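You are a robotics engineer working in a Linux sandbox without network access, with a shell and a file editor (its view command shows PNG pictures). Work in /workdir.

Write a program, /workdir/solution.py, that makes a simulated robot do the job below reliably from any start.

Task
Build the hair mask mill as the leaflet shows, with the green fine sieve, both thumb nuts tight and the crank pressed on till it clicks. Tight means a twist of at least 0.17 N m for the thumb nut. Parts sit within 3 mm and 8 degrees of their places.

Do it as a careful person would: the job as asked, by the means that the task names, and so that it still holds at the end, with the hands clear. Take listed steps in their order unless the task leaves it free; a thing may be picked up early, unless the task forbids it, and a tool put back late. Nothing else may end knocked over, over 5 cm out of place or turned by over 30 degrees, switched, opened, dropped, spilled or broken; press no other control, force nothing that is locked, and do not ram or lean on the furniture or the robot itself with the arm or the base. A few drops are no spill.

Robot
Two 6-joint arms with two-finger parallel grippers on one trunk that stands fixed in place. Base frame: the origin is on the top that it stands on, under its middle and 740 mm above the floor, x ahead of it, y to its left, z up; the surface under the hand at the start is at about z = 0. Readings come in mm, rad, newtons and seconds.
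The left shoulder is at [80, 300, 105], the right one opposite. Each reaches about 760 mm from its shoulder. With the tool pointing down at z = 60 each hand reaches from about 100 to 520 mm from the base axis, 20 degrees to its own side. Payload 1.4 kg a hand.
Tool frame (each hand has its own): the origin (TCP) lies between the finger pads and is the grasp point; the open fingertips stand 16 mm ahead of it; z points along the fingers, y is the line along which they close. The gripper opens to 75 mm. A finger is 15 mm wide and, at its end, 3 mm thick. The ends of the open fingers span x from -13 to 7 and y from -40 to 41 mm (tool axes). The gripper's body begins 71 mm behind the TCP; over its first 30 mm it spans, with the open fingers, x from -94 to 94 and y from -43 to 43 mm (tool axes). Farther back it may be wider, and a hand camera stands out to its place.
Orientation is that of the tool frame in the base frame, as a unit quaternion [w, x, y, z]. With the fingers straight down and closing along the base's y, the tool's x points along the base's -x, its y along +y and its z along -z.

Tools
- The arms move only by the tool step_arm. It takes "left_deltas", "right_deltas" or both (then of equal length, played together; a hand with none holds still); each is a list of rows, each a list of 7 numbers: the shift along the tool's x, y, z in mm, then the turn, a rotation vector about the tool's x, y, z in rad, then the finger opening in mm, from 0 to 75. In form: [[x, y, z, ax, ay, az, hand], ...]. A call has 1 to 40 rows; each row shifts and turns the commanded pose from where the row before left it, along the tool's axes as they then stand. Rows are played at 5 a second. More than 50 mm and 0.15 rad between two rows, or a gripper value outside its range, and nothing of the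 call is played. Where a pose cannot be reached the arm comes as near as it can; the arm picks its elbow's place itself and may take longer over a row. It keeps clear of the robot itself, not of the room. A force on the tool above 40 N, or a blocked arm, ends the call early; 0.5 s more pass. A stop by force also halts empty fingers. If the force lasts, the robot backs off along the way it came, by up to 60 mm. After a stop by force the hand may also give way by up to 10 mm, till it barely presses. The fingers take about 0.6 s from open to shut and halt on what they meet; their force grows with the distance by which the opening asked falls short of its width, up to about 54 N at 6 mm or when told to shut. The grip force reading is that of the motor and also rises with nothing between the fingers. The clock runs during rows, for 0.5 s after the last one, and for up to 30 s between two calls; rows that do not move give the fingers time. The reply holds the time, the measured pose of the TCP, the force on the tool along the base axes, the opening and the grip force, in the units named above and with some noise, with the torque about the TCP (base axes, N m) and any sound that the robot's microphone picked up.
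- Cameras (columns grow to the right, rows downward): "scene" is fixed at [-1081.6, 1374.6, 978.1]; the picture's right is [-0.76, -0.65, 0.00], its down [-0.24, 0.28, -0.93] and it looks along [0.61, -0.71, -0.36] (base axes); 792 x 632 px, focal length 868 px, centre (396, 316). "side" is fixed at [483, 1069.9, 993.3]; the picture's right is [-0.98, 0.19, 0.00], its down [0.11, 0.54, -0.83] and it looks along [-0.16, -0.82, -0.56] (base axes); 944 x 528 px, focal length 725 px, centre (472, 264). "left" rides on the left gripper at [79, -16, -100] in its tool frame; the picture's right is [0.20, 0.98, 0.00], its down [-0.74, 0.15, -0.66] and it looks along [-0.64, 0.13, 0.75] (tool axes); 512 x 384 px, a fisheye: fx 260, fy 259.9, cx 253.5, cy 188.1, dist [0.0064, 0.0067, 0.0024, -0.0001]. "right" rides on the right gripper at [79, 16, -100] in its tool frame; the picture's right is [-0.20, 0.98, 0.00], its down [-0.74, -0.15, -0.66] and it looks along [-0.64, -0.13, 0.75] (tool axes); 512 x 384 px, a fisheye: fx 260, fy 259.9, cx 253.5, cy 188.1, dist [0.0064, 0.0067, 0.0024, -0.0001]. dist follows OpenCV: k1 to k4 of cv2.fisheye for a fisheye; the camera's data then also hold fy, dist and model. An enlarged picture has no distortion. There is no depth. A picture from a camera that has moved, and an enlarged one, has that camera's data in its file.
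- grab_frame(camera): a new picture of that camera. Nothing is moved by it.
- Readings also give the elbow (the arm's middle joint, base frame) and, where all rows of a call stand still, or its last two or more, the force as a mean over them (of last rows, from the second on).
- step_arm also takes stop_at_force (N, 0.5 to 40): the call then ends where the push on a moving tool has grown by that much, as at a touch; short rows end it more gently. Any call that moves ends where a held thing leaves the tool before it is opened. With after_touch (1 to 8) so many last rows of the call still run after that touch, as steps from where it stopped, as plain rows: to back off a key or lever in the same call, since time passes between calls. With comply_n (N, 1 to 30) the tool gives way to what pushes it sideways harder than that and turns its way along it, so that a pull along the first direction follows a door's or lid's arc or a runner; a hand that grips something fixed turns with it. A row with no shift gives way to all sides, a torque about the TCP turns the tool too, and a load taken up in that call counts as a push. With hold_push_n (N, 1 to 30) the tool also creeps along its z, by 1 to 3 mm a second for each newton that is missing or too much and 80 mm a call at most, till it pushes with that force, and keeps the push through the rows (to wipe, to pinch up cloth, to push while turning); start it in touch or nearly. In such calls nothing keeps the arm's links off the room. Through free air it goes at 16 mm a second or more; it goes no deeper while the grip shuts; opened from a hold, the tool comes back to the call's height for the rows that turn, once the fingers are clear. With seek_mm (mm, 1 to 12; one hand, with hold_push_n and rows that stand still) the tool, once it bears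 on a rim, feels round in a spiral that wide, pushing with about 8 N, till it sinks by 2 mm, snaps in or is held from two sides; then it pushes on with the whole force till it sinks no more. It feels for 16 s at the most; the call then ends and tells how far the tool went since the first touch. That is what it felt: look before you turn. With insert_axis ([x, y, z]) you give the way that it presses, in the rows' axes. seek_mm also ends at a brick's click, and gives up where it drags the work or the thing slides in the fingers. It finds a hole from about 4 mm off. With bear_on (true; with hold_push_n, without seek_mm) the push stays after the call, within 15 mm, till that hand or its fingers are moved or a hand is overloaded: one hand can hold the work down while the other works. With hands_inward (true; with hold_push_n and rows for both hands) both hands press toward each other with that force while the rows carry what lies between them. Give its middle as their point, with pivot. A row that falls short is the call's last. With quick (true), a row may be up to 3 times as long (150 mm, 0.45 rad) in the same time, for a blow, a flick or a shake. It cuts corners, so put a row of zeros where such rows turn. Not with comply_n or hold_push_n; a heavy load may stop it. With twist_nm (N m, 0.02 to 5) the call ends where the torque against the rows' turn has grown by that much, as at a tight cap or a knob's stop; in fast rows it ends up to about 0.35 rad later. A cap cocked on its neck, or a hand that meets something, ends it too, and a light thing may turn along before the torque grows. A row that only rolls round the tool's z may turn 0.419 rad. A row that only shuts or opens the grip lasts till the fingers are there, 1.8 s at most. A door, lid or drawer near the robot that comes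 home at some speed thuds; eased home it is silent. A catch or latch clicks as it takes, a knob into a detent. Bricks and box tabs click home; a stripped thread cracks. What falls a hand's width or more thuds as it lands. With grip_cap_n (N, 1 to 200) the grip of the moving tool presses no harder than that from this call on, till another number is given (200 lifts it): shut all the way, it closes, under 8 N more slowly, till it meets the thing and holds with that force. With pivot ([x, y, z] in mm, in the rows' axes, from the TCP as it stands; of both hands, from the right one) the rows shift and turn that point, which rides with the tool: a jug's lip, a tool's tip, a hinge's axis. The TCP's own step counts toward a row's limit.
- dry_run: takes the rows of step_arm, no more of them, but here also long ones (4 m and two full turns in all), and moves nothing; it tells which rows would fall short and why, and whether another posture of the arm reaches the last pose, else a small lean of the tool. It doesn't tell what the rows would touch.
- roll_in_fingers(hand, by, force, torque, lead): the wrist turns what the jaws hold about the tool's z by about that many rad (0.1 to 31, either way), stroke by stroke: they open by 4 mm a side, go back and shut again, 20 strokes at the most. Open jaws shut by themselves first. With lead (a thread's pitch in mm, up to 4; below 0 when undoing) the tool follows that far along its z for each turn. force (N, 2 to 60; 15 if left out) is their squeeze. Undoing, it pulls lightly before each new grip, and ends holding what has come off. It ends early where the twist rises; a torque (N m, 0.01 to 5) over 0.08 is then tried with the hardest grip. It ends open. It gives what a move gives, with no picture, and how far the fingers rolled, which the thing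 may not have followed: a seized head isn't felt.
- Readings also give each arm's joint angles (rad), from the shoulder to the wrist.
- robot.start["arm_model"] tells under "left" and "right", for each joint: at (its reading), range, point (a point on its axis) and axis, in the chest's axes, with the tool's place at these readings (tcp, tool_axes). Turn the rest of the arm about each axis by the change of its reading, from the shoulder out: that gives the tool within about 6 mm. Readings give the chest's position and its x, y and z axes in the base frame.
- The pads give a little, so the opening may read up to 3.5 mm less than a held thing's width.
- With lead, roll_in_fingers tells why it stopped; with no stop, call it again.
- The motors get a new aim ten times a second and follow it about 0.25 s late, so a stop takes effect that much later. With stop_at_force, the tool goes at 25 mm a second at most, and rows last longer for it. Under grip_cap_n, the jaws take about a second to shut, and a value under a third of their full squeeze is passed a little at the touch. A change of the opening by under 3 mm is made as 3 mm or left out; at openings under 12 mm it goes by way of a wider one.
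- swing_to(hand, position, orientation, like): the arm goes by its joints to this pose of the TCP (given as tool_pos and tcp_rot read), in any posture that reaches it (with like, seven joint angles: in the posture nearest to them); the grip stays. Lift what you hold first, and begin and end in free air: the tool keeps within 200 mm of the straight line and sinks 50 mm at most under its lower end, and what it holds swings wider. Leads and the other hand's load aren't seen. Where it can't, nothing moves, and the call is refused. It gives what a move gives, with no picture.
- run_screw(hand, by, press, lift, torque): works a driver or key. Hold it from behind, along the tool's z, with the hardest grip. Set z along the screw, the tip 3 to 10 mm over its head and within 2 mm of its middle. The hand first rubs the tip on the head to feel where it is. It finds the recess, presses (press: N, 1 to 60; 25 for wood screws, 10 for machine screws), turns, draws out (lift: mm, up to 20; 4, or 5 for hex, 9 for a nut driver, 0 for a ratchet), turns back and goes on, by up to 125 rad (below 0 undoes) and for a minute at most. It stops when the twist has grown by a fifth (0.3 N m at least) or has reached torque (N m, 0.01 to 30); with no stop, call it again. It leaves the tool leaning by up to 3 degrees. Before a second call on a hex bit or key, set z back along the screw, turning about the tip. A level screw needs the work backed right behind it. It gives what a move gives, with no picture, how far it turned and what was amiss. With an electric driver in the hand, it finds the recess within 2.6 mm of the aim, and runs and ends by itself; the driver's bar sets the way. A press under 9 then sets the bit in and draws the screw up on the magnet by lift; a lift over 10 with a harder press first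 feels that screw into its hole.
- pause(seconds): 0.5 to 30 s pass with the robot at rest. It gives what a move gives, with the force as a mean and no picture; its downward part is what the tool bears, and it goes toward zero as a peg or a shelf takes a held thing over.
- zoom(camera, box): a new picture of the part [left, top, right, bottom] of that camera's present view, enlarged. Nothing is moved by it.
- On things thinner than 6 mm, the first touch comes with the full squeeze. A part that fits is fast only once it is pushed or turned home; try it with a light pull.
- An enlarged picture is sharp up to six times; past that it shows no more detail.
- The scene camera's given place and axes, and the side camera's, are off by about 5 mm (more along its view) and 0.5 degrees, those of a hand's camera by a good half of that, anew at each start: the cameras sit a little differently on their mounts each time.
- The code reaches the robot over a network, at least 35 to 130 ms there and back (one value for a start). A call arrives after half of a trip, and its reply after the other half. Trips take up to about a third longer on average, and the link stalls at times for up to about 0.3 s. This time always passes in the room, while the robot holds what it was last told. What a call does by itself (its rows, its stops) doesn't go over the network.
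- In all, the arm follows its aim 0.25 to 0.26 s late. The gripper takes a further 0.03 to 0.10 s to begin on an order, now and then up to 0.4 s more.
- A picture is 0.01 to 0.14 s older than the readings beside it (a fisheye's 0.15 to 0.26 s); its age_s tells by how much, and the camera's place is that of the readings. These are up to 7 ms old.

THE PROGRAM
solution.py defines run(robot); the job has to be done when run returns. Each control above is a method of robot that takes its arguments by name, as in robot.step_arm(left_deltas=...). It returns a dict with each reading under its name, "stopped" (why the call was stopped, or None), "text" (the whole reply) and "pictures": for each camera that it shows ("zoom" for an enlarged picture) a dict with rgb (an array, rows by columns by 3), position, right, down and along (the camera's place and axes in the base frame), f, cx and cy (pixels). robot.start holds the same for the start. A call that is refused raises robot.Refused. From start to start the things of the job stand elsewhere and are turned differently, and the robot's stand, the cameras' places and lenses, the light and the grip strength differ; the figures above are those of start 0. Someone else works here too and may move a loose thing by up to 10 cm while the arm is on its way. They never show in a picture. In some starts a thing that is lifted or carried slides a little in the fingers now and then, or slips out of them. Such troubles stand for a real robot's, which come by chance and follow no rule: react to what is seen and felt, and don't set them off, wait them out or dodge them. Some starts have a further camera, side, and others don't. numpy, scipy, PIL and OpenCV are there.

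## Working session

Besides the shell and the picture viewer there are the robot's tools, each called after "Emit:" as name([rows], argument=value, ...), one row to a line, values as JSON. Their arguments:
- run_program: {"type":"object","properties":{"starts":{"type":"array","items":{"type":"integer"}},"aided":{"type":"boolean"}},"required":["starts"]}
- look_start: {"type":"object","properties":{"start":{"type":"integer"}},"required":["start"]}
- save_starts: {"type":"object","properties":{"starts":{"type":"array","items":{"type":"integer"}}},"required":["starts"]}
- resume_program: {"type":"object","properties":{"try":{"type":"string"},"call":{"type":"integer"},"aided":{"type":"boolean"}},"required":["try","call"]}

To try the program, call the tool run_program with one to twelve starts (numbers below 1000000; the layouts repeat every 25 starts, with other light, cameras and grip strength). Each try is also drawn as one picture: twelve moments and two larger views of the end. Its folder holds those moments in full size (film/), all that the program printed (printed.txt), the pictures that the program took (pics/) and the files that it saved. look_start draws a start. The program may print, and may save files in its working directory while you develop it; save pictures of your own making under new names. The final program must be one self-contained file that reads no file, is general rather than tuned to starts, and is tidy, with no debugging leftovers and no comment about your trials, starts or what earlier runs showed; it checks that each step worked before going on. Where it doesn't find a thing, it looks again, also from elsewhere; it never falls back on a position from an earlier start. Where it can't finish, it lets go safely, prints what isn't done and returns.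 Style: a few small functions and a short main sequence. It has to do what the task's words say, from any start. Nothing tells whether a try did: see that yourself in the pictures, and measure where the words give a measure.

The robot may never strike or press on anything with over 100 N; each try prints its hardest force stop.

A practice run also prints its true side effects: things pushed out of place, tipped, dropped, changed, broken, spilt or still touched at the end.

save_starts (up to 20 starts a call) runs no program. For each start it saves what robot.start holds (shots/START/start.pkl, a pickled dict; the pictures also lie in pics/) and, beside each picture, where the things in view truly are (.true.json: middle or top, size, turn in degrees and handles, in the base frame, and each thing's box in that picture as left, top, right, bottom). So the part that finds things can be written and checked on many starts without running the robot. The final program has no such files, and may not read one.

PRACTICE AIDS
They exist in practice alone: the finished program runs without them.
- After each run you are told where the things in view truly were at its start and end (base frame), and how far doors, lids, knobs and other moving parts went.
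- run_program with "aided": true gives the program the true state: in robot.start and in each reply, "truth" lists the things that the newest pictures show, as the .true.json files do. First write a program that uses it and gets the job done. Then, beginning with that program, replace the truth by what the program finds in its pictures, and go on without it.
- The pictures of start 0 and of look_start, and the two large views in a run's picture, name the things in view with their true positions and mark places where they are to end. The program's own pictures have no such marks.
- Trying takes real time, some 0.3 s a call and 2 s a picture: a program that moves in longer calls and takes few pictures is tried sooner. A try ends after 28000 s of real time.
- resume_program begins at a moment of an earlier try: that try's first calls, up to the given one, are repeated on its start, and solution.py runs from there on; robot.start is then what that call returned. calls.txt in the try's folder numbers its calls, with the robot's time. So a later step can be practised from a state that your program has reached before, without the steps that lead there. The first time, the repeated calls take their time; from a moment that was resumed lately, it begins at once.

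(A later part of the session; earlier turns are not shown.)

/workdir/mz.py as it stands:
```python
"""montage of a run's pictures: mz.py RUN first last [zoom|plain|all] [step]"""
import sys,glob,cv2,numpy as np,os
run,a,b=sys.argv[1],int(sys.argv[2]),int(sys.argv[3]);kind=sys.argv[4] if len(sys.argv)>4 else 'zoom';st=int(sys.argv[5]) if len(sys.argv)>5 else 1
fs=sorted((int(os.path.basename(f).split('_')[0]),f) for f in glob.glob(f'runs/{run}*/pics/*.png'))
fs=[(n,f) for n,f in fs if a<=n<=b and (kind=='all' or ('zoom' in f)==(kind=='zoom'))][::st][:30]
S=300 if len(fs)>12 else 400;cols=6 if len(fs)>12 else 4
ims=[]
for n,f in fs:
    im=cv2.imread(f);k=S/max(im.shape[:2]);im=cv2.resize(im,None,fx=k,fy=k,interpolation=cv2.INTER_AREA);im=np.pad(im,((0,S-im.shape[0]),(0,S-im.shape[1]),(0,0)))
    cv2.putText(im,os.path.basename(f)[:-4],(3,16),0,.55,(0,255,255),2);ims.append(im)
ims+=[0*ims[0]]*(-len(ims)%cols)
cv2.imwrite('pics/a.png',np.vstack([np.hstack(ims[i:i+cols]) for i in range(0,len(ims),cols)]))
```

Emit:
run_program(starts=[729,804,815,823,826,828,830,837,839,842,844,846])

```text
start 729: the program ran to its end; ended at 1205 s after 796 calls; force stops 0; side effects: none; picture: runs/055_start729/film.png
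truly, at the start (base frame, mm): catch cup middle [137.0, -25.0, 29.0], turned 90.0 degrees; mill hopper middle [200.0, -249.0, 23.0], turned 175.0 degrees; fine sieve middle [481.0, -329.0, 13.0], turned -45.0 degrees; mill paddle middle [307.0, -424.0, 36.0], turned -5.0 degrees; bridge bar middle [375.0, -185.0, 5.0], turned 92.0 degrees; spacer ring middle [310.0, -225.0, 5.0], turned -51.0 degrees; thumb nut middle [354.0, 158.0, 7.0], turned -100.0 degrees; thumb nut middle [225.0, 125.0, 7.0], turned -52.0 degrees; crank middle [468.0, -36.0, 10.0], turned 173.0 degrees; thumb screw middle [396.0, 298.0, 16.0], turned -90.0 degrees; yellow comb row middle [411.0, 361.0, 21.0], turned -90.0 degrees; red comb row middle [411.0, 397.0, 21.0], turned -90.0 degrees; blue comb row middle [411.0, 433.0, 21.0], turned -90.0 degrees; brush back middle [291.0, 412.0, 16.0], turned -90.0 degrees; green comb row middle [411.0, 469.0, 21.0], turned -90.0 degrees; coarse sieve middle [266.0, -152.0, 13.0], turned -90.0 degrees
truly, at the end (base frame, mm): catch cup middle [330.0, -2.0, 43.0], turned 93.0 degrees; mill hopper middle [331.0, -1.0, 97.0], turned -90.0 degrees; fine sieve middle [331.0, -2.0, 90.0], turned -31.0 degrees; mill paddle middle [334.0, 0.0, 116.0], turned 151.0 degrees; bridge bar middle [332.0, -2.0, 125.0], turned 90.0 degrees; spacer ring middle [332.0, -2.0, 134.0], turned -65.0 degrees; thumb nut middle [331.0, -62.0, 137.0], turned -153.0 degrees; thumb nut middle [332.0, 58.0, 137.0], turned -78.0 degrees; crank middle [331.0, -20.0, 159.0], turned -91.0 degrees; brush back middle [291.0, 412.0, 16.0], turned -90.0 degrees; thumb screw middle [396.0, 298.0, 16.0], turned -90.0 degrees; coarse sieve middle [266.0, -152.0, 13.0], turned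 -90.0 degrees; yellow comb row middle [411.0, 361.0, 21.0], turned -90.0 degrees; red comb row middle [411.0, 397.0, 21.0], turned -90.0 degrees; blue comb row middle [411.0, 433.0, 21.0], turned -90.0 degrees; green comb row middle [411.0, 469.0, 21.0], turned -90.0 degrees
The mill is built.

start 804: the program ran to its end; ended at 1222 s after 813 calls; force stops 0; side effects: none; picture: runs/055_start804/film.png
truly, at the start (base frame, mm): catch cup middle [137.0, -25.0, 29.0], turned 90.0 degrees; mill hopper middle [200.0, -249.0, 23.0], turned 175.0 degrees; fine sieve middle [481.0, -329.0, 13.0], turned -45.0 degrees; mill paddle middle [307.0, -424.0, 36.0], turned -5.0 degrees; bridge bar middle [375.0, -185.0, 5.0], turned 92.0 degrees; spacer ring middle [310.0, -225.0, 5.0], turned -51.0 degrees; thumb nut middle [354.0, 158.0, 7.0], turned -100.0 degrees; thumb nut middle [225.0, 125.0, 7.0], turned -52.0 degrees; crank middle [468.0, -36.0, 10.0], turned 173.0 degrees; thumb screw middle [396.0, 298.0, 16.0], turned -90.0 degrees; yellow comb row middle [411.0, 361.0, 21.0], turned -90.0 degrees; red comb row middle [411.0, 397.0, 21.0], turned -90.0 degrees; blue comb row middle [411.0, 433.0, 21.0], turned -90.0 degrees; brush back middle [291.0, 412.0, 16.0], turned -90.0 degrees; green comb row middle [411.0, 469.0, 21.0], turned -90.0 degrees; coarse sieve middle [266.0, -152.0, 13.0], turned -90.0 degrees
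truly, at the end (base frame, mm): catch cup middle [330.0, -3.0, 43.0], turned 87.0 degrees; mill hopper middle [330.0, -3.0, 97.0], turned -91.0 degrees; fine sieve middle [330.0, -2.0, 90.0], turned -30.0 degrees; mill paddle middle [332.0, 1.0, 116.0], turned 150.0 degrees; bridge bar middle [330.0, -1.0, 125.0], turned 89.0 degrees; spacer ring middle [330.0, -2.0, 134.0], turned -70.0 degrees; thumb nut middle [330.0, -62.0, 137.0], turned -151.0 degrees; thumb nut middle [331.0, 58.0, 137.0], turned -71.0 degrees; crank middle [330.0, -19.0, 159.0], turned -89.0 degrees; brush back middle [291.0, 412.0, 16.0], turned -90.0 degrees; thumb screw middle [396.0, 298.0, 16.0], turned -90.0 degrees; coarse sieve middle [266.0, -152.0, 13.0], turned -90.0 degrees; yellow comb row middle [411.0, 361.0, 21.0], turned -90.0 degrees; red comb row middle [411.0, 397.0, 21.0], turned -90.0 degrees; blue comb row middle [411.0, 433.0, 21.0], turned -90.0 degrees; green comb row middle [411.0, 469.0, 21.0], turned -90.0 degrees
The mill is built.

start 815: the program ran to its end; ended at 1302 s after 814 calls; force stops 0; side effects: none; picture: runs/055_start815/film.png
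truly, at the start (base frame, mm): catch cup middle [435.0, 270.0, 29.0], turned -167.0 degrees; mill hopper middle [264.0, -242.0, 23.0], turned 1.0 degrees; fine sieve middle [129.0, -112.0, 13.0], turned 79.0 degrees; mill paddle middle [456.0, -244.0, 36.0], turned 146.0 degrees; bridge bar middle [200.0, 196.0, 5.0], turned 3.0 degrees; spacer ring middle [485.0, -107.0, 5.0], turned -95.0 degrees; thumb nut middle [230.0, -36.0, 7.0], turned 79.0 degrees; thumb nut middle [426.0, 137.0, 7.0], turned 154.0 degrees; crank middle [427.0, -10.0, 10.0], turned -51.0 degrees; thumb screw middle [396.0, 348.0, 16.0], turned -90.0 degrees; yellow comb row middle [411.0, 411.0, 21.0], turned -90.0 degrees; red comb row middle [411.0, 447.0, 21.0], turned -90.0 degrees; blue comb row middle [411.0, 483.0, 21.0], turned -90.0 degrees; brush back middle [291.0, 462.0, 16.0], turned -90.0 degrees; green comb row middle [411.0, 519.0, 21.0], turned -90.0 degrees; coarse sieve middle [266.0, -102.0, 13.0], turned -90.0 degrees
truly, at the end (base frame, mm): catch cup middle [331.0, 48.0, 43.0], turned 126.0 degrees; mill hopper middle [333.0, 49.0, 97.0], turned 89.0 degrees; fine sieve middle [332.0, 48.0, 90.0], turned 114.0 degrees; mill paddle middle [329.0, 48.0, 116.0], turned -91.0 degrees; bridge bar middle [332.0, 47.0, 125.0], turned -91.0 degrees; spacer ring middle [331.0, 48.0, 134.0], turned -102.0 degrees; thumb nut middle [333.0, 108.0, 137.0], turned 109.0 degrees; thumb nut middle [330.0, -12.0, 137.0], turned 136.0 degrees; crank middle [332.0, 31.0, 159.0], turned -91.0 degrees; thumb screw middle [396.0, 348.0, 16.0], turned -90.0 degrees; brush back middle [291.0, 462.0, 16.0], turned -90.0 degrees; yellow comb row middle [411.0, 411.0, 21.0], turned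 -90.0 degrees; red comb row middle [411.0, 447.0, 21.0], turned -90.0 degrees; coarse sieve middle [266.0, -102.0, 13.0], turned -90.0 degrees; blue comb row middle [411.0, 483.0, 21.0], turned -90.0 degrees; mill stand middle [332.0, 48.0, 70.0], turned -91.0 degrees
Trying again: the fine sieve is not where it was.
Trying again: the left arm was stopped: stopped in row 6 (left hand): the held thing left the tool; the commanded pose is now the measured one.
The mill is built.

start 823: the program ran to its end; ended at 1266 s after 811 calls; force stops 0; side effects: none; picture: runs/055_start823/film.png
truly, at the start (base frame, mm): catch cup middle [384.0, -105.0, 29.0], turned -46.0 degrees; mill hopper middle [381.0, -298.0, 23.0], turned 177.0 degrees; fine sieve middle [171.0, -37.0, 13.0], turned 169.0 degrees; mill paddle middle [279.0, -187.0, 36.0], turned -94.0 degrees; bridge bar middle [467.0, 48.0, 5.0], turned -60.0 degrees; spacer ring middle [144.0, -122.0, 5.0], turned -86.0 degrees; thumb nut middle [239.0, 66.0, 7.0], turned 114.0 degrees; thumb nut middle [168.0, 174.0, 7.0], turned -7.0 degrees; crank middle [474.0, 212.0, 10.0], turned 89.0 degrees; thumb screw middle [396.0, 348.0, 16.0], turned -90.0 degrees; yellow comb row middle [411.0, 411.0, 21.0], turned -90.0 degrees; red comb row middle [411.0, 447.0, 21.0], turned -90.0 degrees; blue comb row middle [411.0, 483.0, 21.0], turned -90.0 degrees; brush back middle [291.0, 462.0, 16.0], turned -90.0 degrees; green comb row middle [411.0, 519.0, 21.0], turned -90.0 degrees; coarse sieve middle [266.0, -102.0, 13.0], turned -90.0 degrees
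truly, at the end (base frame, mm): catch cup middle [331.0, 48.0, 43.0], turned 1.0 degrees; mill hopper middle [331.0, 48.0, 97.0], turned -90.0 degrees; fine sieve middle [331.0, 48.0, 90.0], turned -153.0 degrees; mill paddle middle [328.0, 48.0, 116.0], turned -91.0 degrees; bridge bar middle [331.0, 47.0, 125.0], turned -90.0 degrees; spacer ring middle [331.0, 47.0, 134.0], turned 1.0 degrees; thumb nut middle [331.0, -12.0, 137.0], turned 81.0 degrees; thumb nut middle [331.0, 108.0, 137.0], turned -69.0 degrees; crank middle [331.0, 30.0, 159.0], turned -90.0 degrees; thumb screw middle [396.0, 348.0, 16.0], turned -90.0 degrees; brush back middle [291.0, 462.0, 16.0], turned -90.0 degrees; yellow comb row middle [411.0, 411.0, 21.0], turned -90.0 degrees; coarse sieve middle [266.0, -102.0, 13.0], turned -90.0 degrees; red comb row middle [411.0, 447.0, 21.0], turned -90.0 degrees; blue comb row middle [411.0, 483.0, 21.0], turned -90.0 degrees; mill stand middle [331.0, 48.0, 70.0], turned -90.0 degrees
The mill is built.

start 826: the program ran to its end; ended at 1623 s after 1092 calls; force stops 0; side effects: none; picture: runs/055_start826/film.png
truly, at the start (base frame, mm): catch cup middle [136.0, -164.0, 29.0], turned -172.0 degrees; mill hopper middle [411.0, -319.0, 23.0], turned 153.0 degrees; fine sieve middle [380.0, -202.0, 13.0], turned 85.0 degrees; mill paddle middle [147.0, -426.0, 36.0], turned 162.0 degrees; bridge bar middle [205.0, 150.0, 5.0], turned -160.0 degrees; spacer ring middle [227.0, -294.0, 5.0], turned -87.0 degrees; thumb nut middle [344.0, 241.0, 7.0], turned 167.0 degrees; thumb nut middle [219.0, 41.0, 7.0], turned 9.0 degrees; crank middle [414.0, 173.0, 10.0], turned -119.0 degrees; thumb screw middle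 [396.0, 298.0, 16.0], turned -90.0 degrees; yellow comb row middle [411.0, 361.0, 21.0], turned -90.0 degrees; red comb row middle [411.0, 397.0, 21.0], turned -90.0 degrees; blue comb row middle [411.0, 433.0, 21.0], turned -90.0 degrees; brush back middle [291.0, 412.0, 16.0], turned -90.0 degrees; green comb row middle [411.0, 469.0, 21.0], turned -90.0 degrees; coarse sieve middle [266.0, -152.0, 13.0], turned -90.0 degrees
truly, at the end (base frame, mm): catch cup middle [332.0, -1.0, 43.0], turned -145.0 degrees; mill hopper middle [332.0, -1.0, 97.0], turned -90.0 degrees; fine sieve middle [332.0, -1.0, 90.0], turned 109.0 degrees; mill paddle middle [329.0, 0.0, 116.0], turned -90.0 degrees; bridge bar middle [332.0, -1.0, 125.0], turned -90.0 degrees; spacer ring middle [331.0, -1.0, 134.0], turned -36.0 degrees; thumb nut middle [332.0, 58.0, 137.0], turned 164.0 degrees; thumb nut middle [331.0, -62.0, 137.0], turned -17.0 degrees; crank middle [331.0, -18.0, 159.0], turned -91.0 degrees; brush back middle [291.0, 412.0, 16.0], turned -90.0 degrees; thumb screw middle [396.0, 298.0, 16.0], turned -90.0 degrees; coarse sieve middle [266.0, -152.0, 13.0], turned -90.0 degrees; yellow comb row middle [411.0, 361.0, 21.0], turned -90.0 degrees; red comb row middle [411.0, 397.0, 21.0], turned -90.0 degrees; blue comb row middle [411.0, 433.0, 21.0], turned -90.0 degrees; green comb row middle [411.0, 469.0, 21.0], turned -90.0 degrees
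Trying again: the right arm was stopped: stopped in row 1 (right hand): the held thing left the tool; the commanded pose is now the measured one.
Trying again: the left arm was stopped: stopped in row 5 (left hand): the held thing left the tool; the commanded pose is now the measured one.
Trying again: the thumb nut is not where it was.
Trying again: the left arm was stopped: stopped in row 7 (left hand): the held thing left the tool; the commanded pose is now the measured one.
The mill is built.

start 828: the program ran to its end; ended at 1186 s after 780 calls; force stops 0; side effects: none; picture: runs/055_start828/film.png
truly, at the start (base frame, mm): catch cup middle [125.0, -530.0, 29.0], turned 61.0 degrees; mill hopper middle [376.0, -555.0, 23.0], turned 88.0 degrees; fine sieve middle [120.0, -634.0, 13.0], turned -141.0 degrees; mill paddle middle [205.0, -341.0, 36.0], turned -87.0 degrees; bridge bar middle [471.0, -493.0, 5.0], turned 103.0 degrees; spacer ring middle [272.0, -549.0, 5.0], turned 75.0 degrees; thumb nut middle [326.0, -120.0, 7.0], turned -152.0 degrees; thumb nut middle [191.0, -248.0, 7.0], turned -158.0 degrees; crank middle [431.0, -156.0, 10.0], turned -138.0 degrees; brush frame middle [423.0, 303.0, 4.0], turned 2.0 degrees; mill stand middle [331.0, -302.0, 70.0], turned -90.0 degrees; brush cushion middle [283.0, 303.0, 6.0], turned -5.0 degrees; green comb row middle [411.0, 169.0, 21.0], turned -90.0 degrees; blue comb row middle [411.0, 133.0, 21.0], turned -90.0 degrees; red comb row middle [411.0, 97.0, 21.0], turned -90.0 degrees; brush back middle [291.0, 112.0, 16.0], turned -90.0 degrees
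truly, at the end (base frame, mm): catch cup middle [328.0, -302.0, 43.0], turned -157.0 degrees; mill hopper middle [329.0, -301.0, 97.0], turned -92.0 degrees; fine sieve middle [329.0, -301.0, 90.0], turned -65.0 degrees; mill paddle middle [330.0, -303.0, 116.0], turned 29.0 degrees; bridge bar middle [329.0, -301.0, 125.0], turned -91.0 degrees; spacer ring middle [329.0, -301.0, 134.0], turned 123.0 degrees; thumb nut middle [331.0, -242.0, 137.0], turned 155.0 degrees; thumb nut middle [328.0, -362.0, 137.0], turned 179.0 degrees; crank middle [328.0, -317.0, 159.0], turned -93.0 degrees; brush cushion middle [283.0, 303.0, 6.0], turned -5.0 degrees; mill stand middle [330.0, -302.0, 70.0], turned -92.0 degrees; brush back middle [291.0, 112.0, 16.0], turned -90.0 degrees; coarse sieve middle [266.0, -452.0, 13.0], turned -90.0 degrees; brush frame middle [423.0, 303.0, 4.0], turned 2.0 degrees; green comb row middle [411.0, 169.0, 21.0], turned -90.0 degrees; blue comb row middle [411.0, 133.0, 21.0], turned -90.0 degrees
Trying again: the fine sieve is not where it was.
The mill is built.

start 830: the program ran to its end; ended at 1140 s after 761 calls; force stops 0; side effects: none; picture: runs/055_start830/film.png
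truly, at the start (base frame, mm): catch cup middle [347.0, -347.0, 29.0], turned -127.0 degrees; mill hopper middle [28.0, -126.0, 23.0], turned -171.0 degrees; fine sieve middle [280.0, -197.0, 13.0], turned -53.0 degrees; mill paddle middle [155.0, -262.0, 36.0], turned -177.0 degrees; bridge bar middle [432.0, 11.0, 5.0], turned -101.0 degrees; spacer ring middle [360.0, -277.0, 5.0], turned 167.0 degrees; thumb nut middle [276.0, 233.0, 7.0], turned 24.0 degrees; thumb nut middle [186.0, 184.0, 7.0], turned 130.0 degrees; crank middle [432.0, 287.0, 10.0], turned -54.0 degrees; thumb screw middle [346.0, 348.0, 16.0], turned -90.0 degrees; yellow comb row middle [361.0, 411.0, 21.0], turned -90.0 degrees; red comb row middle [361.0, 447.0, 21.0], turned -90.0 degrees; blue comb row middle [361.0, 483.0, 21.0], turned -90.0 degrees; green comb row middle [361.0, 519.0, 21.0], turned -90.0 degrees; brush back middle [241.0, 462.0, 16.0], turned -90.0 degrees; leaflet middle [583.0, -72.0, 133.0], turned -90.0 degrees
truly, at the end (base frame, mm): catch cup middle [279.0, 48.0, 43.0], turned -64.0 degrees; mill hopper middle [279.0, 48.0, 97.0], turned -93.0 degrees; fine sieve middle [279.0, 48.0, 90.0], turned -31.0 degrees; mill paddle middle [276.0, 49.0, 116.0], turned -93.0 degrees; bridge bar middle [280.0, 49.0, 125.0], turned -93.0 degrees; spacer ring middle [279.0, 49.0, 134.0], turned 154.0 degrees; thumb nut middle [276.0, -11.0, 137.0], turned -83.0 degrees; thumb nut middle [282.0, 109.0, 137.0], turned 62.0 degrees; crank middle [278.0, 32.0, 159.0], turned -93.0 degrees; thumb screw middle [346.0, 348.0, 16.0], turned -90.0 degrees; brush back middle [241.0, 462.0, 16.0], turned -90.0 degrees; yellow comb row middle [361.0, 411.0, 21.0], turned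 -90.0 degrees; coarse sieve middle [216.0, -102.0, 13.0], turned -90.0 degrees; red comb row middle [361.0, 447.0, 21.0], turned -90.0 degrees; blue comb row middle [361.0, 483.0, 21.0], turned -90.0 degrees; mill stand middle [279.0, 49.0, 70.0], turned -93.0 degrees
The mill is built.

start 837: the program ran to its end; ended at 953 s after 694 calls; force stops 0; side effects: none; picture: runs/055_start837/film.png
truly, at the start (base frame, mm): catch cup middle [236.0, -353.0, 29.0], turned 83.0 degrees; mill hopper middle [344.0, -197.0, 23.0], turned -17.0 degrees; fine sieve middle [126.0, -75.0, 13.0], turned -5.0 degrees; mill paddle middle [105.0, -172.0, 36.0], turned -171.0 degrees; bridge bar middle [225.0, 230.0, 5.0], turned 143.0 degrees; spacer ring middle [303.0, -343.0, 5.0], turned -136.0 degrees; thumb nut middle [428.0, 56.0, 7.0], turned -124.0 degrees; thumb nut middle [121.0, 35.0, 7.0], turned -78.0 degrees; crank middle [358.0, 232.0, 10.0], turned 168.0 degrees; thumb screw middle [346.0, 348.0, 16.0], turned -90.0 degrees; yellow comb row middle [361.0, 411.0, 21.0], turned -90.0 degrees; red comb row middle [361.0, 447.0, 21.0], turned -90.0 degrees; blue comb row middle [361.0, 483.0, 21.0], turned -90.0 degrees; leaflet middle [566.0, -119.0, 133.0], turned -91.0 degrees; green comb row middle [361.0, 519.0, 21.0], turned -90.0 degrees; brush back middle [241.0, 462.0, 16.0], turned -90.0 degrees
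truly, at the end (base frame, mm): catch cup middle [280.0, 47.0, 43.0], turned -141.0 degrees; mill hopper middle [282.0, 51.0, 112.0], turned 86.0 degrees; fine sieve middle [281.0, 51.0, 105.0], turned 36.0 degrees; mill paddle middle [283.0, 46.0, 131.0], turned -93.0 degrees; bridge bar middle [352.0, -133.0, 5.0], turned -91.0 degrees; spacer ring middle [303.0, -343.0, 5.0], turned -136.0 degrees; thumb nut middle [428.0, 56.0, 7.0], turned -124.0 degrees; thumb nut middle [121.0, 35.0, 7.0], turned -78.0 degrees; crank middle [358.0, 232.0, 10.0], turned 168.0 degrees; thumb screw middle [346.0, 348.0, 16.0], turned -90.0 degrees; brush back middle [241.0, 462.0, 16.0], turned -90.0 degrees; yellow comb row middle [361.0, 411.0, 21.0], turned -90.0 degrees; red comb row middle [361.0, 447.0, 21.0], turned -90.0 degrees; blue comb row middle [361.0, 483.0, 21.0], turned -90.0 degrees; coarse sieve middle [216.0, -102.0, 13.0], turned -90.0 degrees; mill stand middle [281.0, 48.0, 70.0], turned -90.0 degrees
Trying again: the bridge bar is not where it was.
Trying again: the stand is not where it was.
Trying again: the stand is not where it was.
Trying again: the stand is not where it was.
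Trying again: the stand is not where it was.
Trying again: the stand is not where it was.
Trying again: the stand is not where it was.
Trying again: the stand is not where it was.
Trying again: the stand is not where it was.
Trying again: the stand is not where it was.
Trying again: the stand is not where it was.
Stopped: the bridge bar could not be fitted.
Not done: bridge bar, thumb nut, thumb nut, spacer ring, crank.

start 839: the program ran to its end; ended at 1360 s after 902 calls; force stops 0; side effects: none; picture: runs/055_start839/film.png
truly, at the start (base frame, mm): catch cup middle [216.0, -153.0, 29.0], turned 93.0 degrees; mill hopper middle [367.0, -453.0, 23.0], turned 11.0 degrees; fine sieve middle [456.0, -284.0, 13.0], turned 86.0 degrees; mill paddle middle [65.0, -418.0, 36.0], turned 119.0 degrees; bridge bar middle [145.0, 9.0, 5.0], turned -23.0 degrees; spacer ring middle [388.0, -551.0, 5.0], turned -28.0 degrees; thumb nut middle [529.0, -5.0, 7.0], turned 134.0 degrees; thumb nut middle [448.0, 30.0, 7.0], turned -102.0 degrees; crank middle [459.0, -69.0, 10.0], turned 109.0 degrees; green comb row middle [411.0, 269.0, 21.0], turned -90.0 degrees; blue comb row middle [411.0, 233.0, 21.0], turned -90.0 degrees; red comb row middle [411.0, 197.0, 21.0], turned -90.0 degrees; mill stand middle [331.0, -202.0, 70.0], turned -90.0 degrees; brush frame middle [423.0, 403.0, 4.0], turned 2.0 degrees; brush back middle [291.0, 212.0, 16.0], turned -90.0 degrees; yellow comb row middle [411.0, 161.0, 21.0], turned -90.0 degrees
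truly, at the end (base frame, mm): catch cup middle [330.0, -203.0, 43.0], turned 125.0 degrees; mill hopper middle [331.0, -202.0, 97.0], turned -90.0 degrees; fine sieve middle [331.0, -201.0, 90.0], turned 71.0 degrees; mill paddle middle [333.0, -199.0, 116.0], turned 150.0 degrees; bridge bar middle [331.0, -201.0, 125.0], turned -90.0 degrees; spacer ring middle [331.0, -202.0, 134.0], turned 57.0 degrees; thumb nut middle [331.0, -142.0, 137.0], turned 152.0 degrees; thumb nut middle [330.0, -262.0, 137.0], turned 178.0 degrees; crank middle [331.0, -219.0, 159.0], turned -90.0 degrees; coarse sieve middle [266.0, -352.0, 13.0], turned -90.0 degrees; brush back middle [291.0, 212.0, 16.0], turned -90.0 degrees; mill stand middle [331.0, -202.0, 70.0], turned -90.0 degrees; brush cushion middle [283.0, 403.0, 6.0], turned -5.0 degrees; green comb row middle [411.0, 269.0, 21.0], turned -90.0 degrees; blue comb row middle [411.0, 233.0, 21.0], turned -90.0 degrees; red comb row middle [411.0, 197.0, 21.0], turned -90.0 degrees
Trying again: the bridge bar does not go down.
Trying again: the spacer ring is not where it was.
The mill is built.

start 842: the program ran to its end; ended at 1184 s after 762 calls; force stops 0; side effects: none; picture: runs/055_start842/film.png
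truly, at the start (base frame, mm): catch cup middle [180.0, -46.0, 29.0], turned 88.0 degrees; mill hopper middle [335.0, -387.0, 23.0], turned 154.0 degrees; fine sieve middle [428.0, -255.0, 13.0], turned 154.0 degrees; mill paddle middle [175.0, -422.0, 36.0], turned -89.0 degrees; bridge bar middle [405.0, 110.0, 5.0], turned -135.0 degrees; spacer ring middle [455.0, -529.0, 5.0], turned -68.0 degrees; thumb nut middle [189.0, 31.0, 7.0], turned 108.0 degrees; thumb nut middle [501.0, -170.0, 7.0], turned 2.0 degrees; crank middle [199.0, 105.0, 10.0], turned -135.0 degrees; red comb row middle [411.0, 297.0, 21.0], turned -90.0 degrees; yellow comb row middle [411.0, 261.0, 21.0], turned -90.0 degrees; blue comb row middle [411.0, 333.0, 21.0], turned -90.0 degrees; green comb row middle [411.0, 369.0, 21.0], turned -90.0 degrees; thumb screw middle [396.0, 198.0, 16.0], turned -90.0 degrees; brush back middle [291.0, 312.0, 16.0], turned -90.0 degrees; coarse sieve middle [266.0, -252.0, 13.0], turned -90.0 degrees
truly, at the end (base frame, mm): catch cup middle [330.0, -102.0, 43.0], turned 102.0 degrees; mill hopper middle [331.0, -102.0, 97.0], turned -91.0 degrees; fine sieve middle [330.0, -102.0, 90.0], turned 174.0 degrees; mill paddle middle [332.0, -105.0, 116.0], turned 31.0 degrees; bridge bar middle [330.0, -101.0, 125.0], turned -91.0 degrees; spacer ring middle [330.0, -102.0, 134.0], turned 9.0 degrees; thumb nut middle [330.0, -162.0, 137.0], turned 36.0 degrees; thumb nut middle [331.0, -42.0, 137.0], turned -20.0 degrees; crank middle [331.0, -119.0, 159.0], turned -91.0 degrees; coarse sieve middle [266.0, -252.0, 13.0], turned -90.0 degrees; brush back middle [291.0, 312.0, 16.0], turned -90.0 degrees; mill stand middle [330.0, -102.0,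 70.0], turned -91.0 degrees; thumb screw middle [396.0, 198.0, 16.0], turned -90.0 degrees; red comb row middle [411.0, 297.0, 21.0], turned -90.0 degrees; blue comb row middle [411.0, 333.0, 21.0], turned -90.0 degrees; yellow comb row middle [411.0, 261.0, 21.0], turned -90.0 degrees
The mill is built.

start 844: the program ran to its end; ended at 1176 s after 786 calls; force stops 0; side effects: none; picture: runs/055_start844/film.png
truly, at the start (base frame, mm): catch cup middle [340.0, -308.0, 29.0], turned 7.0 degrees; mill hopper middle [387.0, -456.0, 23.0], turned -25.0 degrees; fine sieve middle [199.0, -444.0, 13.0], turned -18.0 degrees; mill paddle middle [460.0, -232.0, 36.0], turned -100.0 degrees; bridge bar middle [238.0, -111.0, 5.0], turned 98.0 degrees; spacer ring middle [371.0, -237.0, 5.0], turned 78.0 degrees; thumb nut middle [242.0, 143.0, 7.0], turned -70.0 degrees; thumb nut middle [344.0, 114.0, 7.0], turned 57.0 degrees; crank middle [484.0, -42.0, 10.0], turned -73.0 degrees; red comb row middle [411.0, 297.0, 21.0], turned -90.0 degrees; yellow comb row middle [411.0, 261.0, 21.0], turned -90.0 degrees; blue comb row middle [411.0, 333.0, 21.0], turned -90.0 degrees; green comb row middle [411.0, 369.0, 21.0], turned -90.0 degrees; thumb screw middle [396.0, 198.0, 16.0], turned -90.0 degrees; brush back middle [291.0, 312.0, 16.0], turned -90.0 degrees; coarse sieve middle [266.0, -252.0, 13.0], turned -90.0 degrees
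truly, at the end (base frame, mm): catch cup middle [331.0, -103.0, 43.0], turned 83.0 degrees; mill hopper middle [331.0, -102.0, 97.0], turned 90.0 degrees; fine sieve middle [332.0, -103.0, 90.0], turned 80.0 degrees; mill paddle middle [329.0, -102.0, 116.0], turned -91.0 degrees; bridge bar middle [331.0, -103.0, 125.0], turned -90.0 degrees; spacer ring middle [332.0, -103.0, 134.0], turned 57.0 degrees; thumb nut middle [331.0, -162.0, 137.0], turned -115.0 degrees; thumb nut middle [330.0, -42.0, 137.0], turned -17.0 degrees; crank middle [332.0, -120.0, 159.0], turned -90.0 degrees; brush back middle [291.0, 312.0, 16.0], turned -90.0 degrees; coarse sieve middle [266.0, -252.0, 13.0], turned -90.0 degrees; red comb row middle [411.0, 297.0, 21.0], turned -90.0 degrees; thumb screw middle [396.0, 198.0, 16.0], turned -90.0 degrees; blue comb row middle [411.0, 333.0, 21.0], turned -90.0 degrees; yellow comb row middle [411.0, 261.0, 21.0], turned -90.0 degrees; green comb row middle [411.0, 369.0, 21.0], turned -90.0 degrees
The mill is built.

start 846: the program ran to its end; ended at 1241 s after 809 calls; force stops 0; side effects: none; picture: runs/055_start846/film.png
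truly, at the start (base frame, mm): catch cup middle [173.0, -539.0, 29.0], turned 103.0 degrees; mill hopper middle [351.0, -458.0, 23.0], turned -9.0 degrees; fine sieve middle [403.0, -610.0, 13.0], turned -122.0 degrees; mill paddle middle [296.0, -623.0, 36.0], turned -9.0 degrees; bridge bar middle [425.0, -238.0, 5.0], turned 92.0 degrees; spacer ring middle [473.0, -494.0, 5.0], turned -126.0 degrees; thumb nut middle [275.0, -48.0, 7.0], turned 178.0 degrees; thumb nut middle [541.0, -118.0, 7.0], turned 37.0 degrees; crank middle [217.0, -139.0, 10.0], turned -105.0 degrees; green comb row middle [411.0, 269.0, 21.0], turned -90.0 degrees; blue comb row middle [411.0, 233.0, 21.0], turned -90.0 degrees; red comb row middle [411.0, 197.0, 21.0], turned -90.0 degrees; brush frame middle [423.0, 403.0, 4.0], turned 2.0 degrees; brush back middle [291.0, 212.0, 16.0], turned -90.0 degrees; yellow comb row middle [411.0, 161.0, 21.0], turned -90.0 degrees; brush cushion middle [283.0, 403.0, 6.0], turned -5.0 degrees
truly, at the end (base frame, mm): catch cup middle [331.0, -203.0, 43.0], turned -171.0 degrees; mill hopper middle [332.0, -201.0, 97.0], turned -90.0 degrees; fine sieve middle [332.0, -201.0, 90.0], turned -94.0 degrees; mill paddle middle [333.0, -198.0, 116.0], turned 149.0 degrees; bridge bar middle [331.0, -201.0, 125.0], turned -90.0 degrees; spacer ring middle [331.0, -201.0, 134.0], turned -132.0 degrees; thumb nut middle [331.0, -142.0, 137.0], turned 109.0 degrees; thumb nut middle [331.0, -262.0, 137.0], turned 74.0 degrees; crank middle [331.0, -218.0, 159.0], turned -90.0 degrees; coarse sieve middle [266.0, -352.0, 13.0], turned -90.0 degrees; mill stand middle [331.0, -202.0, 70.0], turned -90.0 degrees; brush back middle [291.0, 212.0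, 16.0], turned -90.0 degrees; brush cushion middle [283.0, 403.0, 6.0], turned -5.0 degrees; green comb row middle [411.0, 269.0, 21.0], turned -90.0 degrees; blue comb row middle [411.0, 233.0, 21.0], turned -90.0 degrees; red comb row middle [411.0, 197.0, 21.0], turned -90.0 degrees
Trying again: the fine sieve is not where it was.
Trying again: the fine sieve does not go down.
The mill is built.
```

```bash
cd /workdir; python3 - <<'EOF'
import glob,os
d='runs/055_start837'
calls=[int(l.split()[0]) for l in open(d+'/calls.txt') if l.split()[3] in('grab_frame','zoom')]
fs=sorted((f for f in glob.glob(d+'/pics/*.png') if not os.path.basename(f).startswith('000')),key=lambda f:int(os.path.basename(f).split('_')[0]))
print([(c,os.path.basename(f)[:-4]) for c,f in zip(calls[-len(fs):],fs) if 60<c<300 and 'zoom' in f])
EOF
./r mz.py 055_start837 100 275 zoom 1
```

```text
[(65, '080_zoom'), (68, '084_zoom'), (74, '090_zoom'), (82, '099_zoom'), (86, '103_zoom'), (89, '107_zoom'), (94, '112_zoom'), (98, '116_zoom'), (103, '122_zoom'), (110, '130_zoom'), (113, '133_zoom'), (119, '139_zoom'), (123, '144_zoom'), (127, '148_zoom'), (137, '159_zoom'), (142, '164_zoom'), (145, '167_zoom'), (152, '175_zoom'), (161, '185_zoom'), (164, '188_zoom'), (171, '196_zoom'), (175, '200_zoom'), (179, '204_zoom'), (182, '208_zoom'), (188, '214_zoom'), (199, '226_zoom'), (202, '229_zoom'), (208, '235_zoom'), (212, '240_zoom'), (227, '256_zoom'), (230, '259_zoom'), (239, '269_zoom'), (244, '274_zoom'), (247, '277_zoom'), (253, '283_zoom'), (256, '287_zoom'), (263, '294_zoom'), (269, '300_zoom'), (281, '313_zoom'), (284, '316_zoom'), (294, '327_zoom'), (299, '332_zoom')]
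```

View /workdir/pics/a.png

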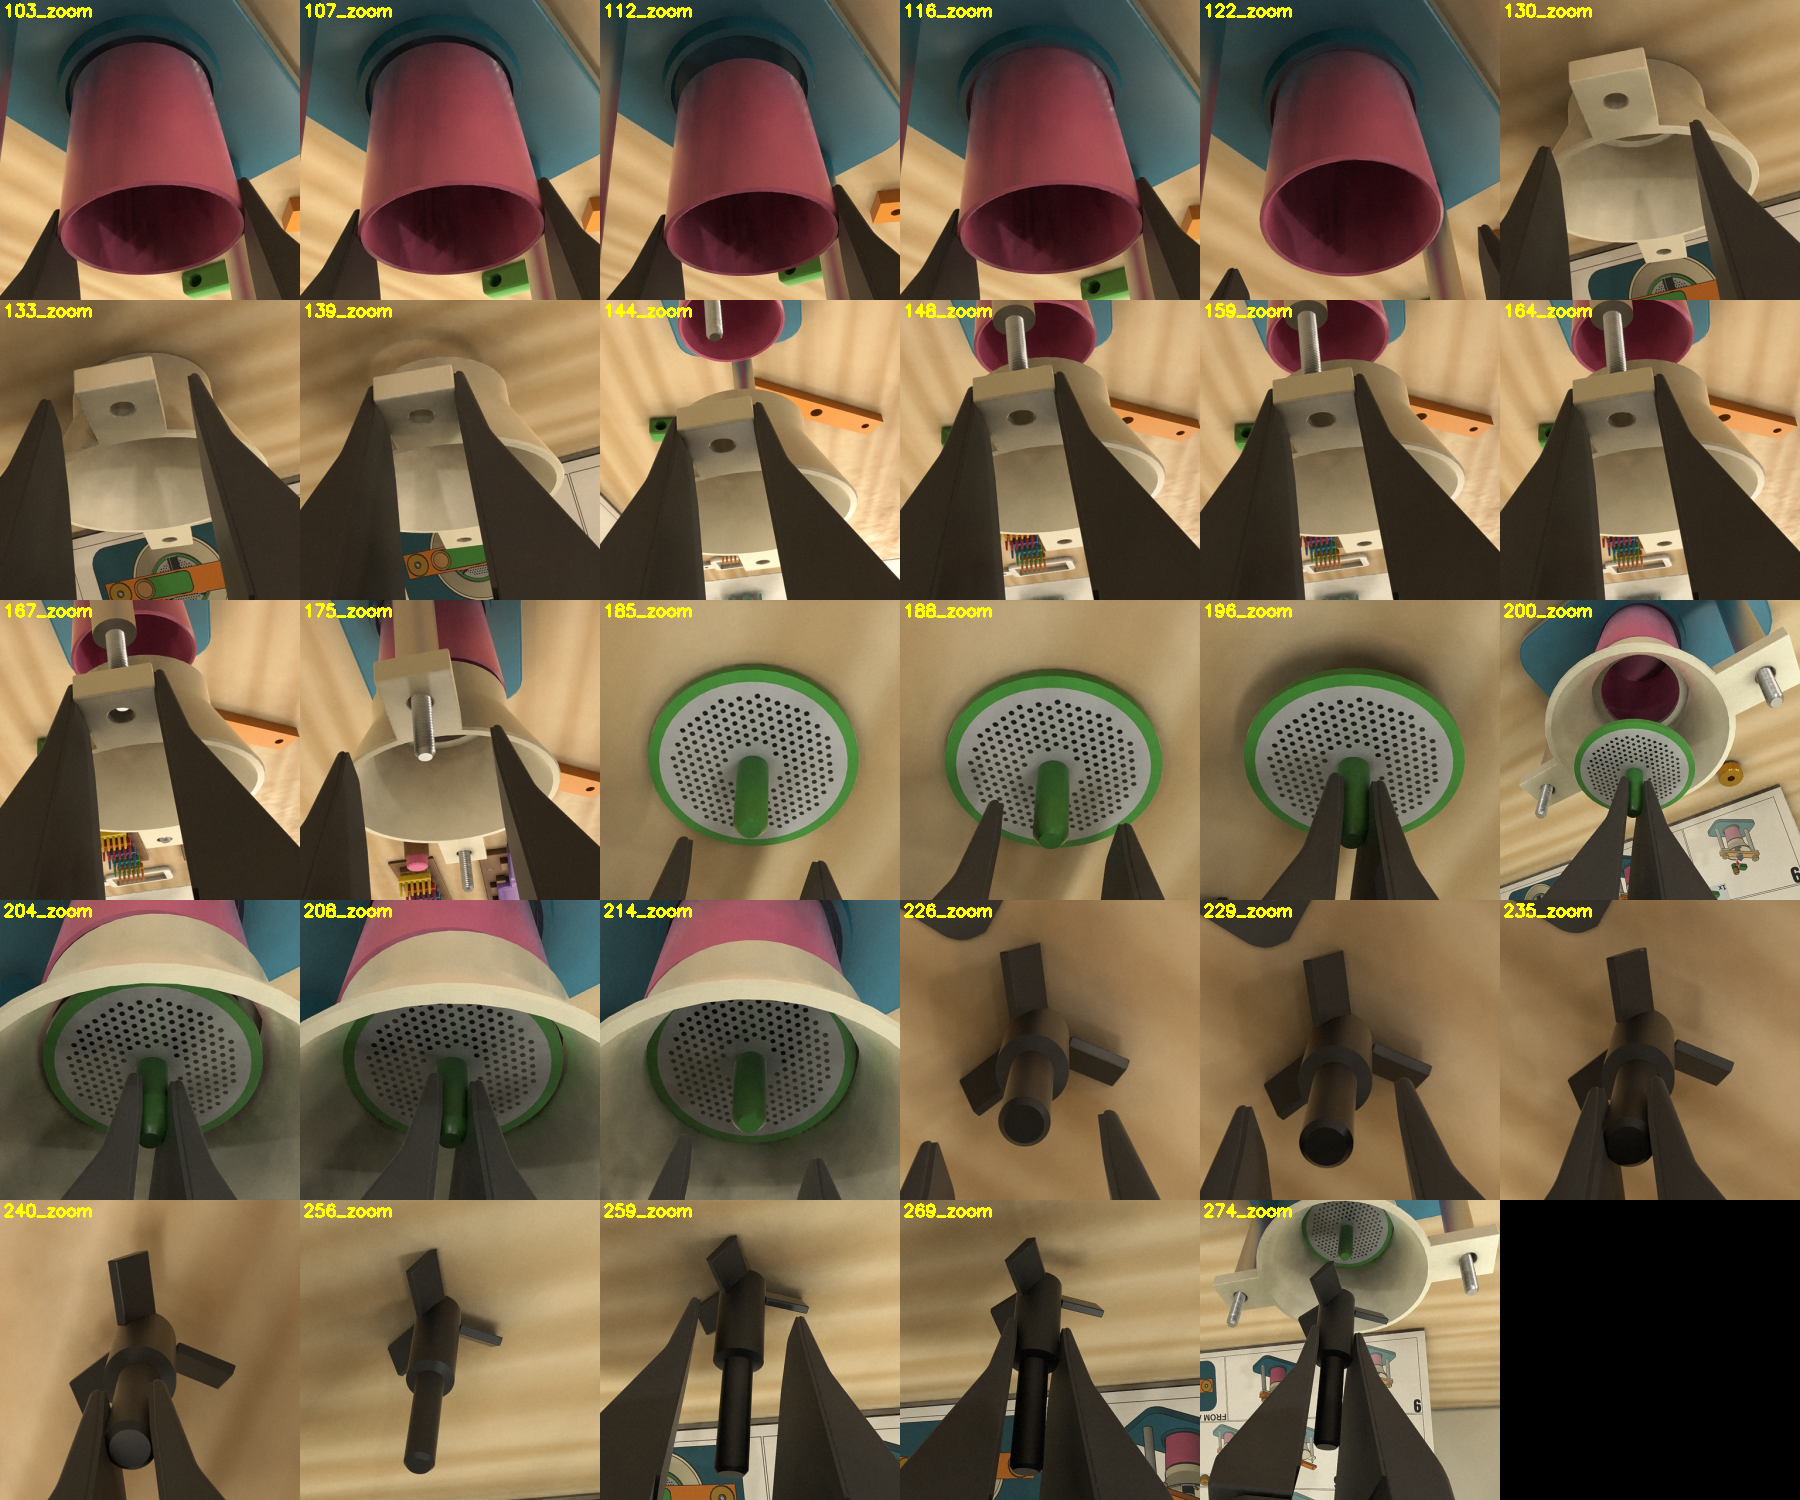

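```bash
cd /workdir && ./r mz.py 055_start837 272 400 all 1; sed -n 240,345p runs/055_start837/calls.txt | awk '{printf "%s:%s:%s ",$1,$2,substr($4,1,4)}'
```

```text
240:343.8:dry_ 241:348.2:step 242:348.9:swin 243:349.0:grab 244:349.0:zoom 245:351.9:step 246:351.9:grab 247:352.0:zoom 248:354.7:step 249:355.8:step 250:357.0:step 251:358.2:step 252:358.2:grab 253:358.3:zoom 254:361.1:step 255:361.1:grab 256:361.2:zoom 257:365.1:step 258:365.8:step 259:367.0:step 260:369.8:step 261:370.5:swin 262:370.6:grab 263:370.6:zoom 264:372.6:dry_ 265:372.6:dry_ 266:373.3:dry_ 267:377.5:step 268:377.6:grab 269:377.6:zoom 270:379.1:step 271:380.1:step 272:382.2:step 273:383.3:dry_ 274:387.6:step 275:388.4:swin 276:388.5:dry_ 277:388.5:dry_ 278:388.8:dry_ 279:395.4:step 280:395.4:grab 281:395.5:zoom 282:397.1:step 283:397.2:grab 284:397.2:zoom 285:398.5:step 286:399.6:step 287:400.4:swin 288:401.6:step 289:402.7:step 290:403.5:step 291:405.1:step 292:406.6:step 293:406.7:grab 294:406.8:zoom 295:408.6:dry_ 296:416.5:step 297:417.3:swin 298:417.3:grab 299:417.4:zoom 300:419.0:step 301:419.8:step 302:420.9:step 303:422.5:step 304:423.2:dry_ 305:429.1:step 306:429.2:dry_ 307:429.2:dry_ 308:429.5:dry_ 309:435.2:step 310:435.3:grab 311:435.4:zoom 312:437.2:step 313:437.3:grab 314:437.3:zoom 315:439.0:step 316:440.2:step 317:441.4:step 318:442.1:step 319:443.7:step 320:445.5:step 321:446.2:swin 322:446.3:grab 323:446.3:zoom 324:447.1:dry_ 325:451.3:step 326:451.3:grab 327:451.4:zoom 328:456.7:step 329:457.6:step 330:460.2:step 331:460.7:dry_ 332:464.1:step 333:464.9:swin 334:464.9:grab 335:465.0:zoom 336:467.0:step 337:467.8:step 338:468.9:step 339:470.7:step 340:471.3:dry_ 341:477.1:step 342:477.8:swin 343:477.9:dry_ 344:477.9:dry_ 345:478.2:dry_ 
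```

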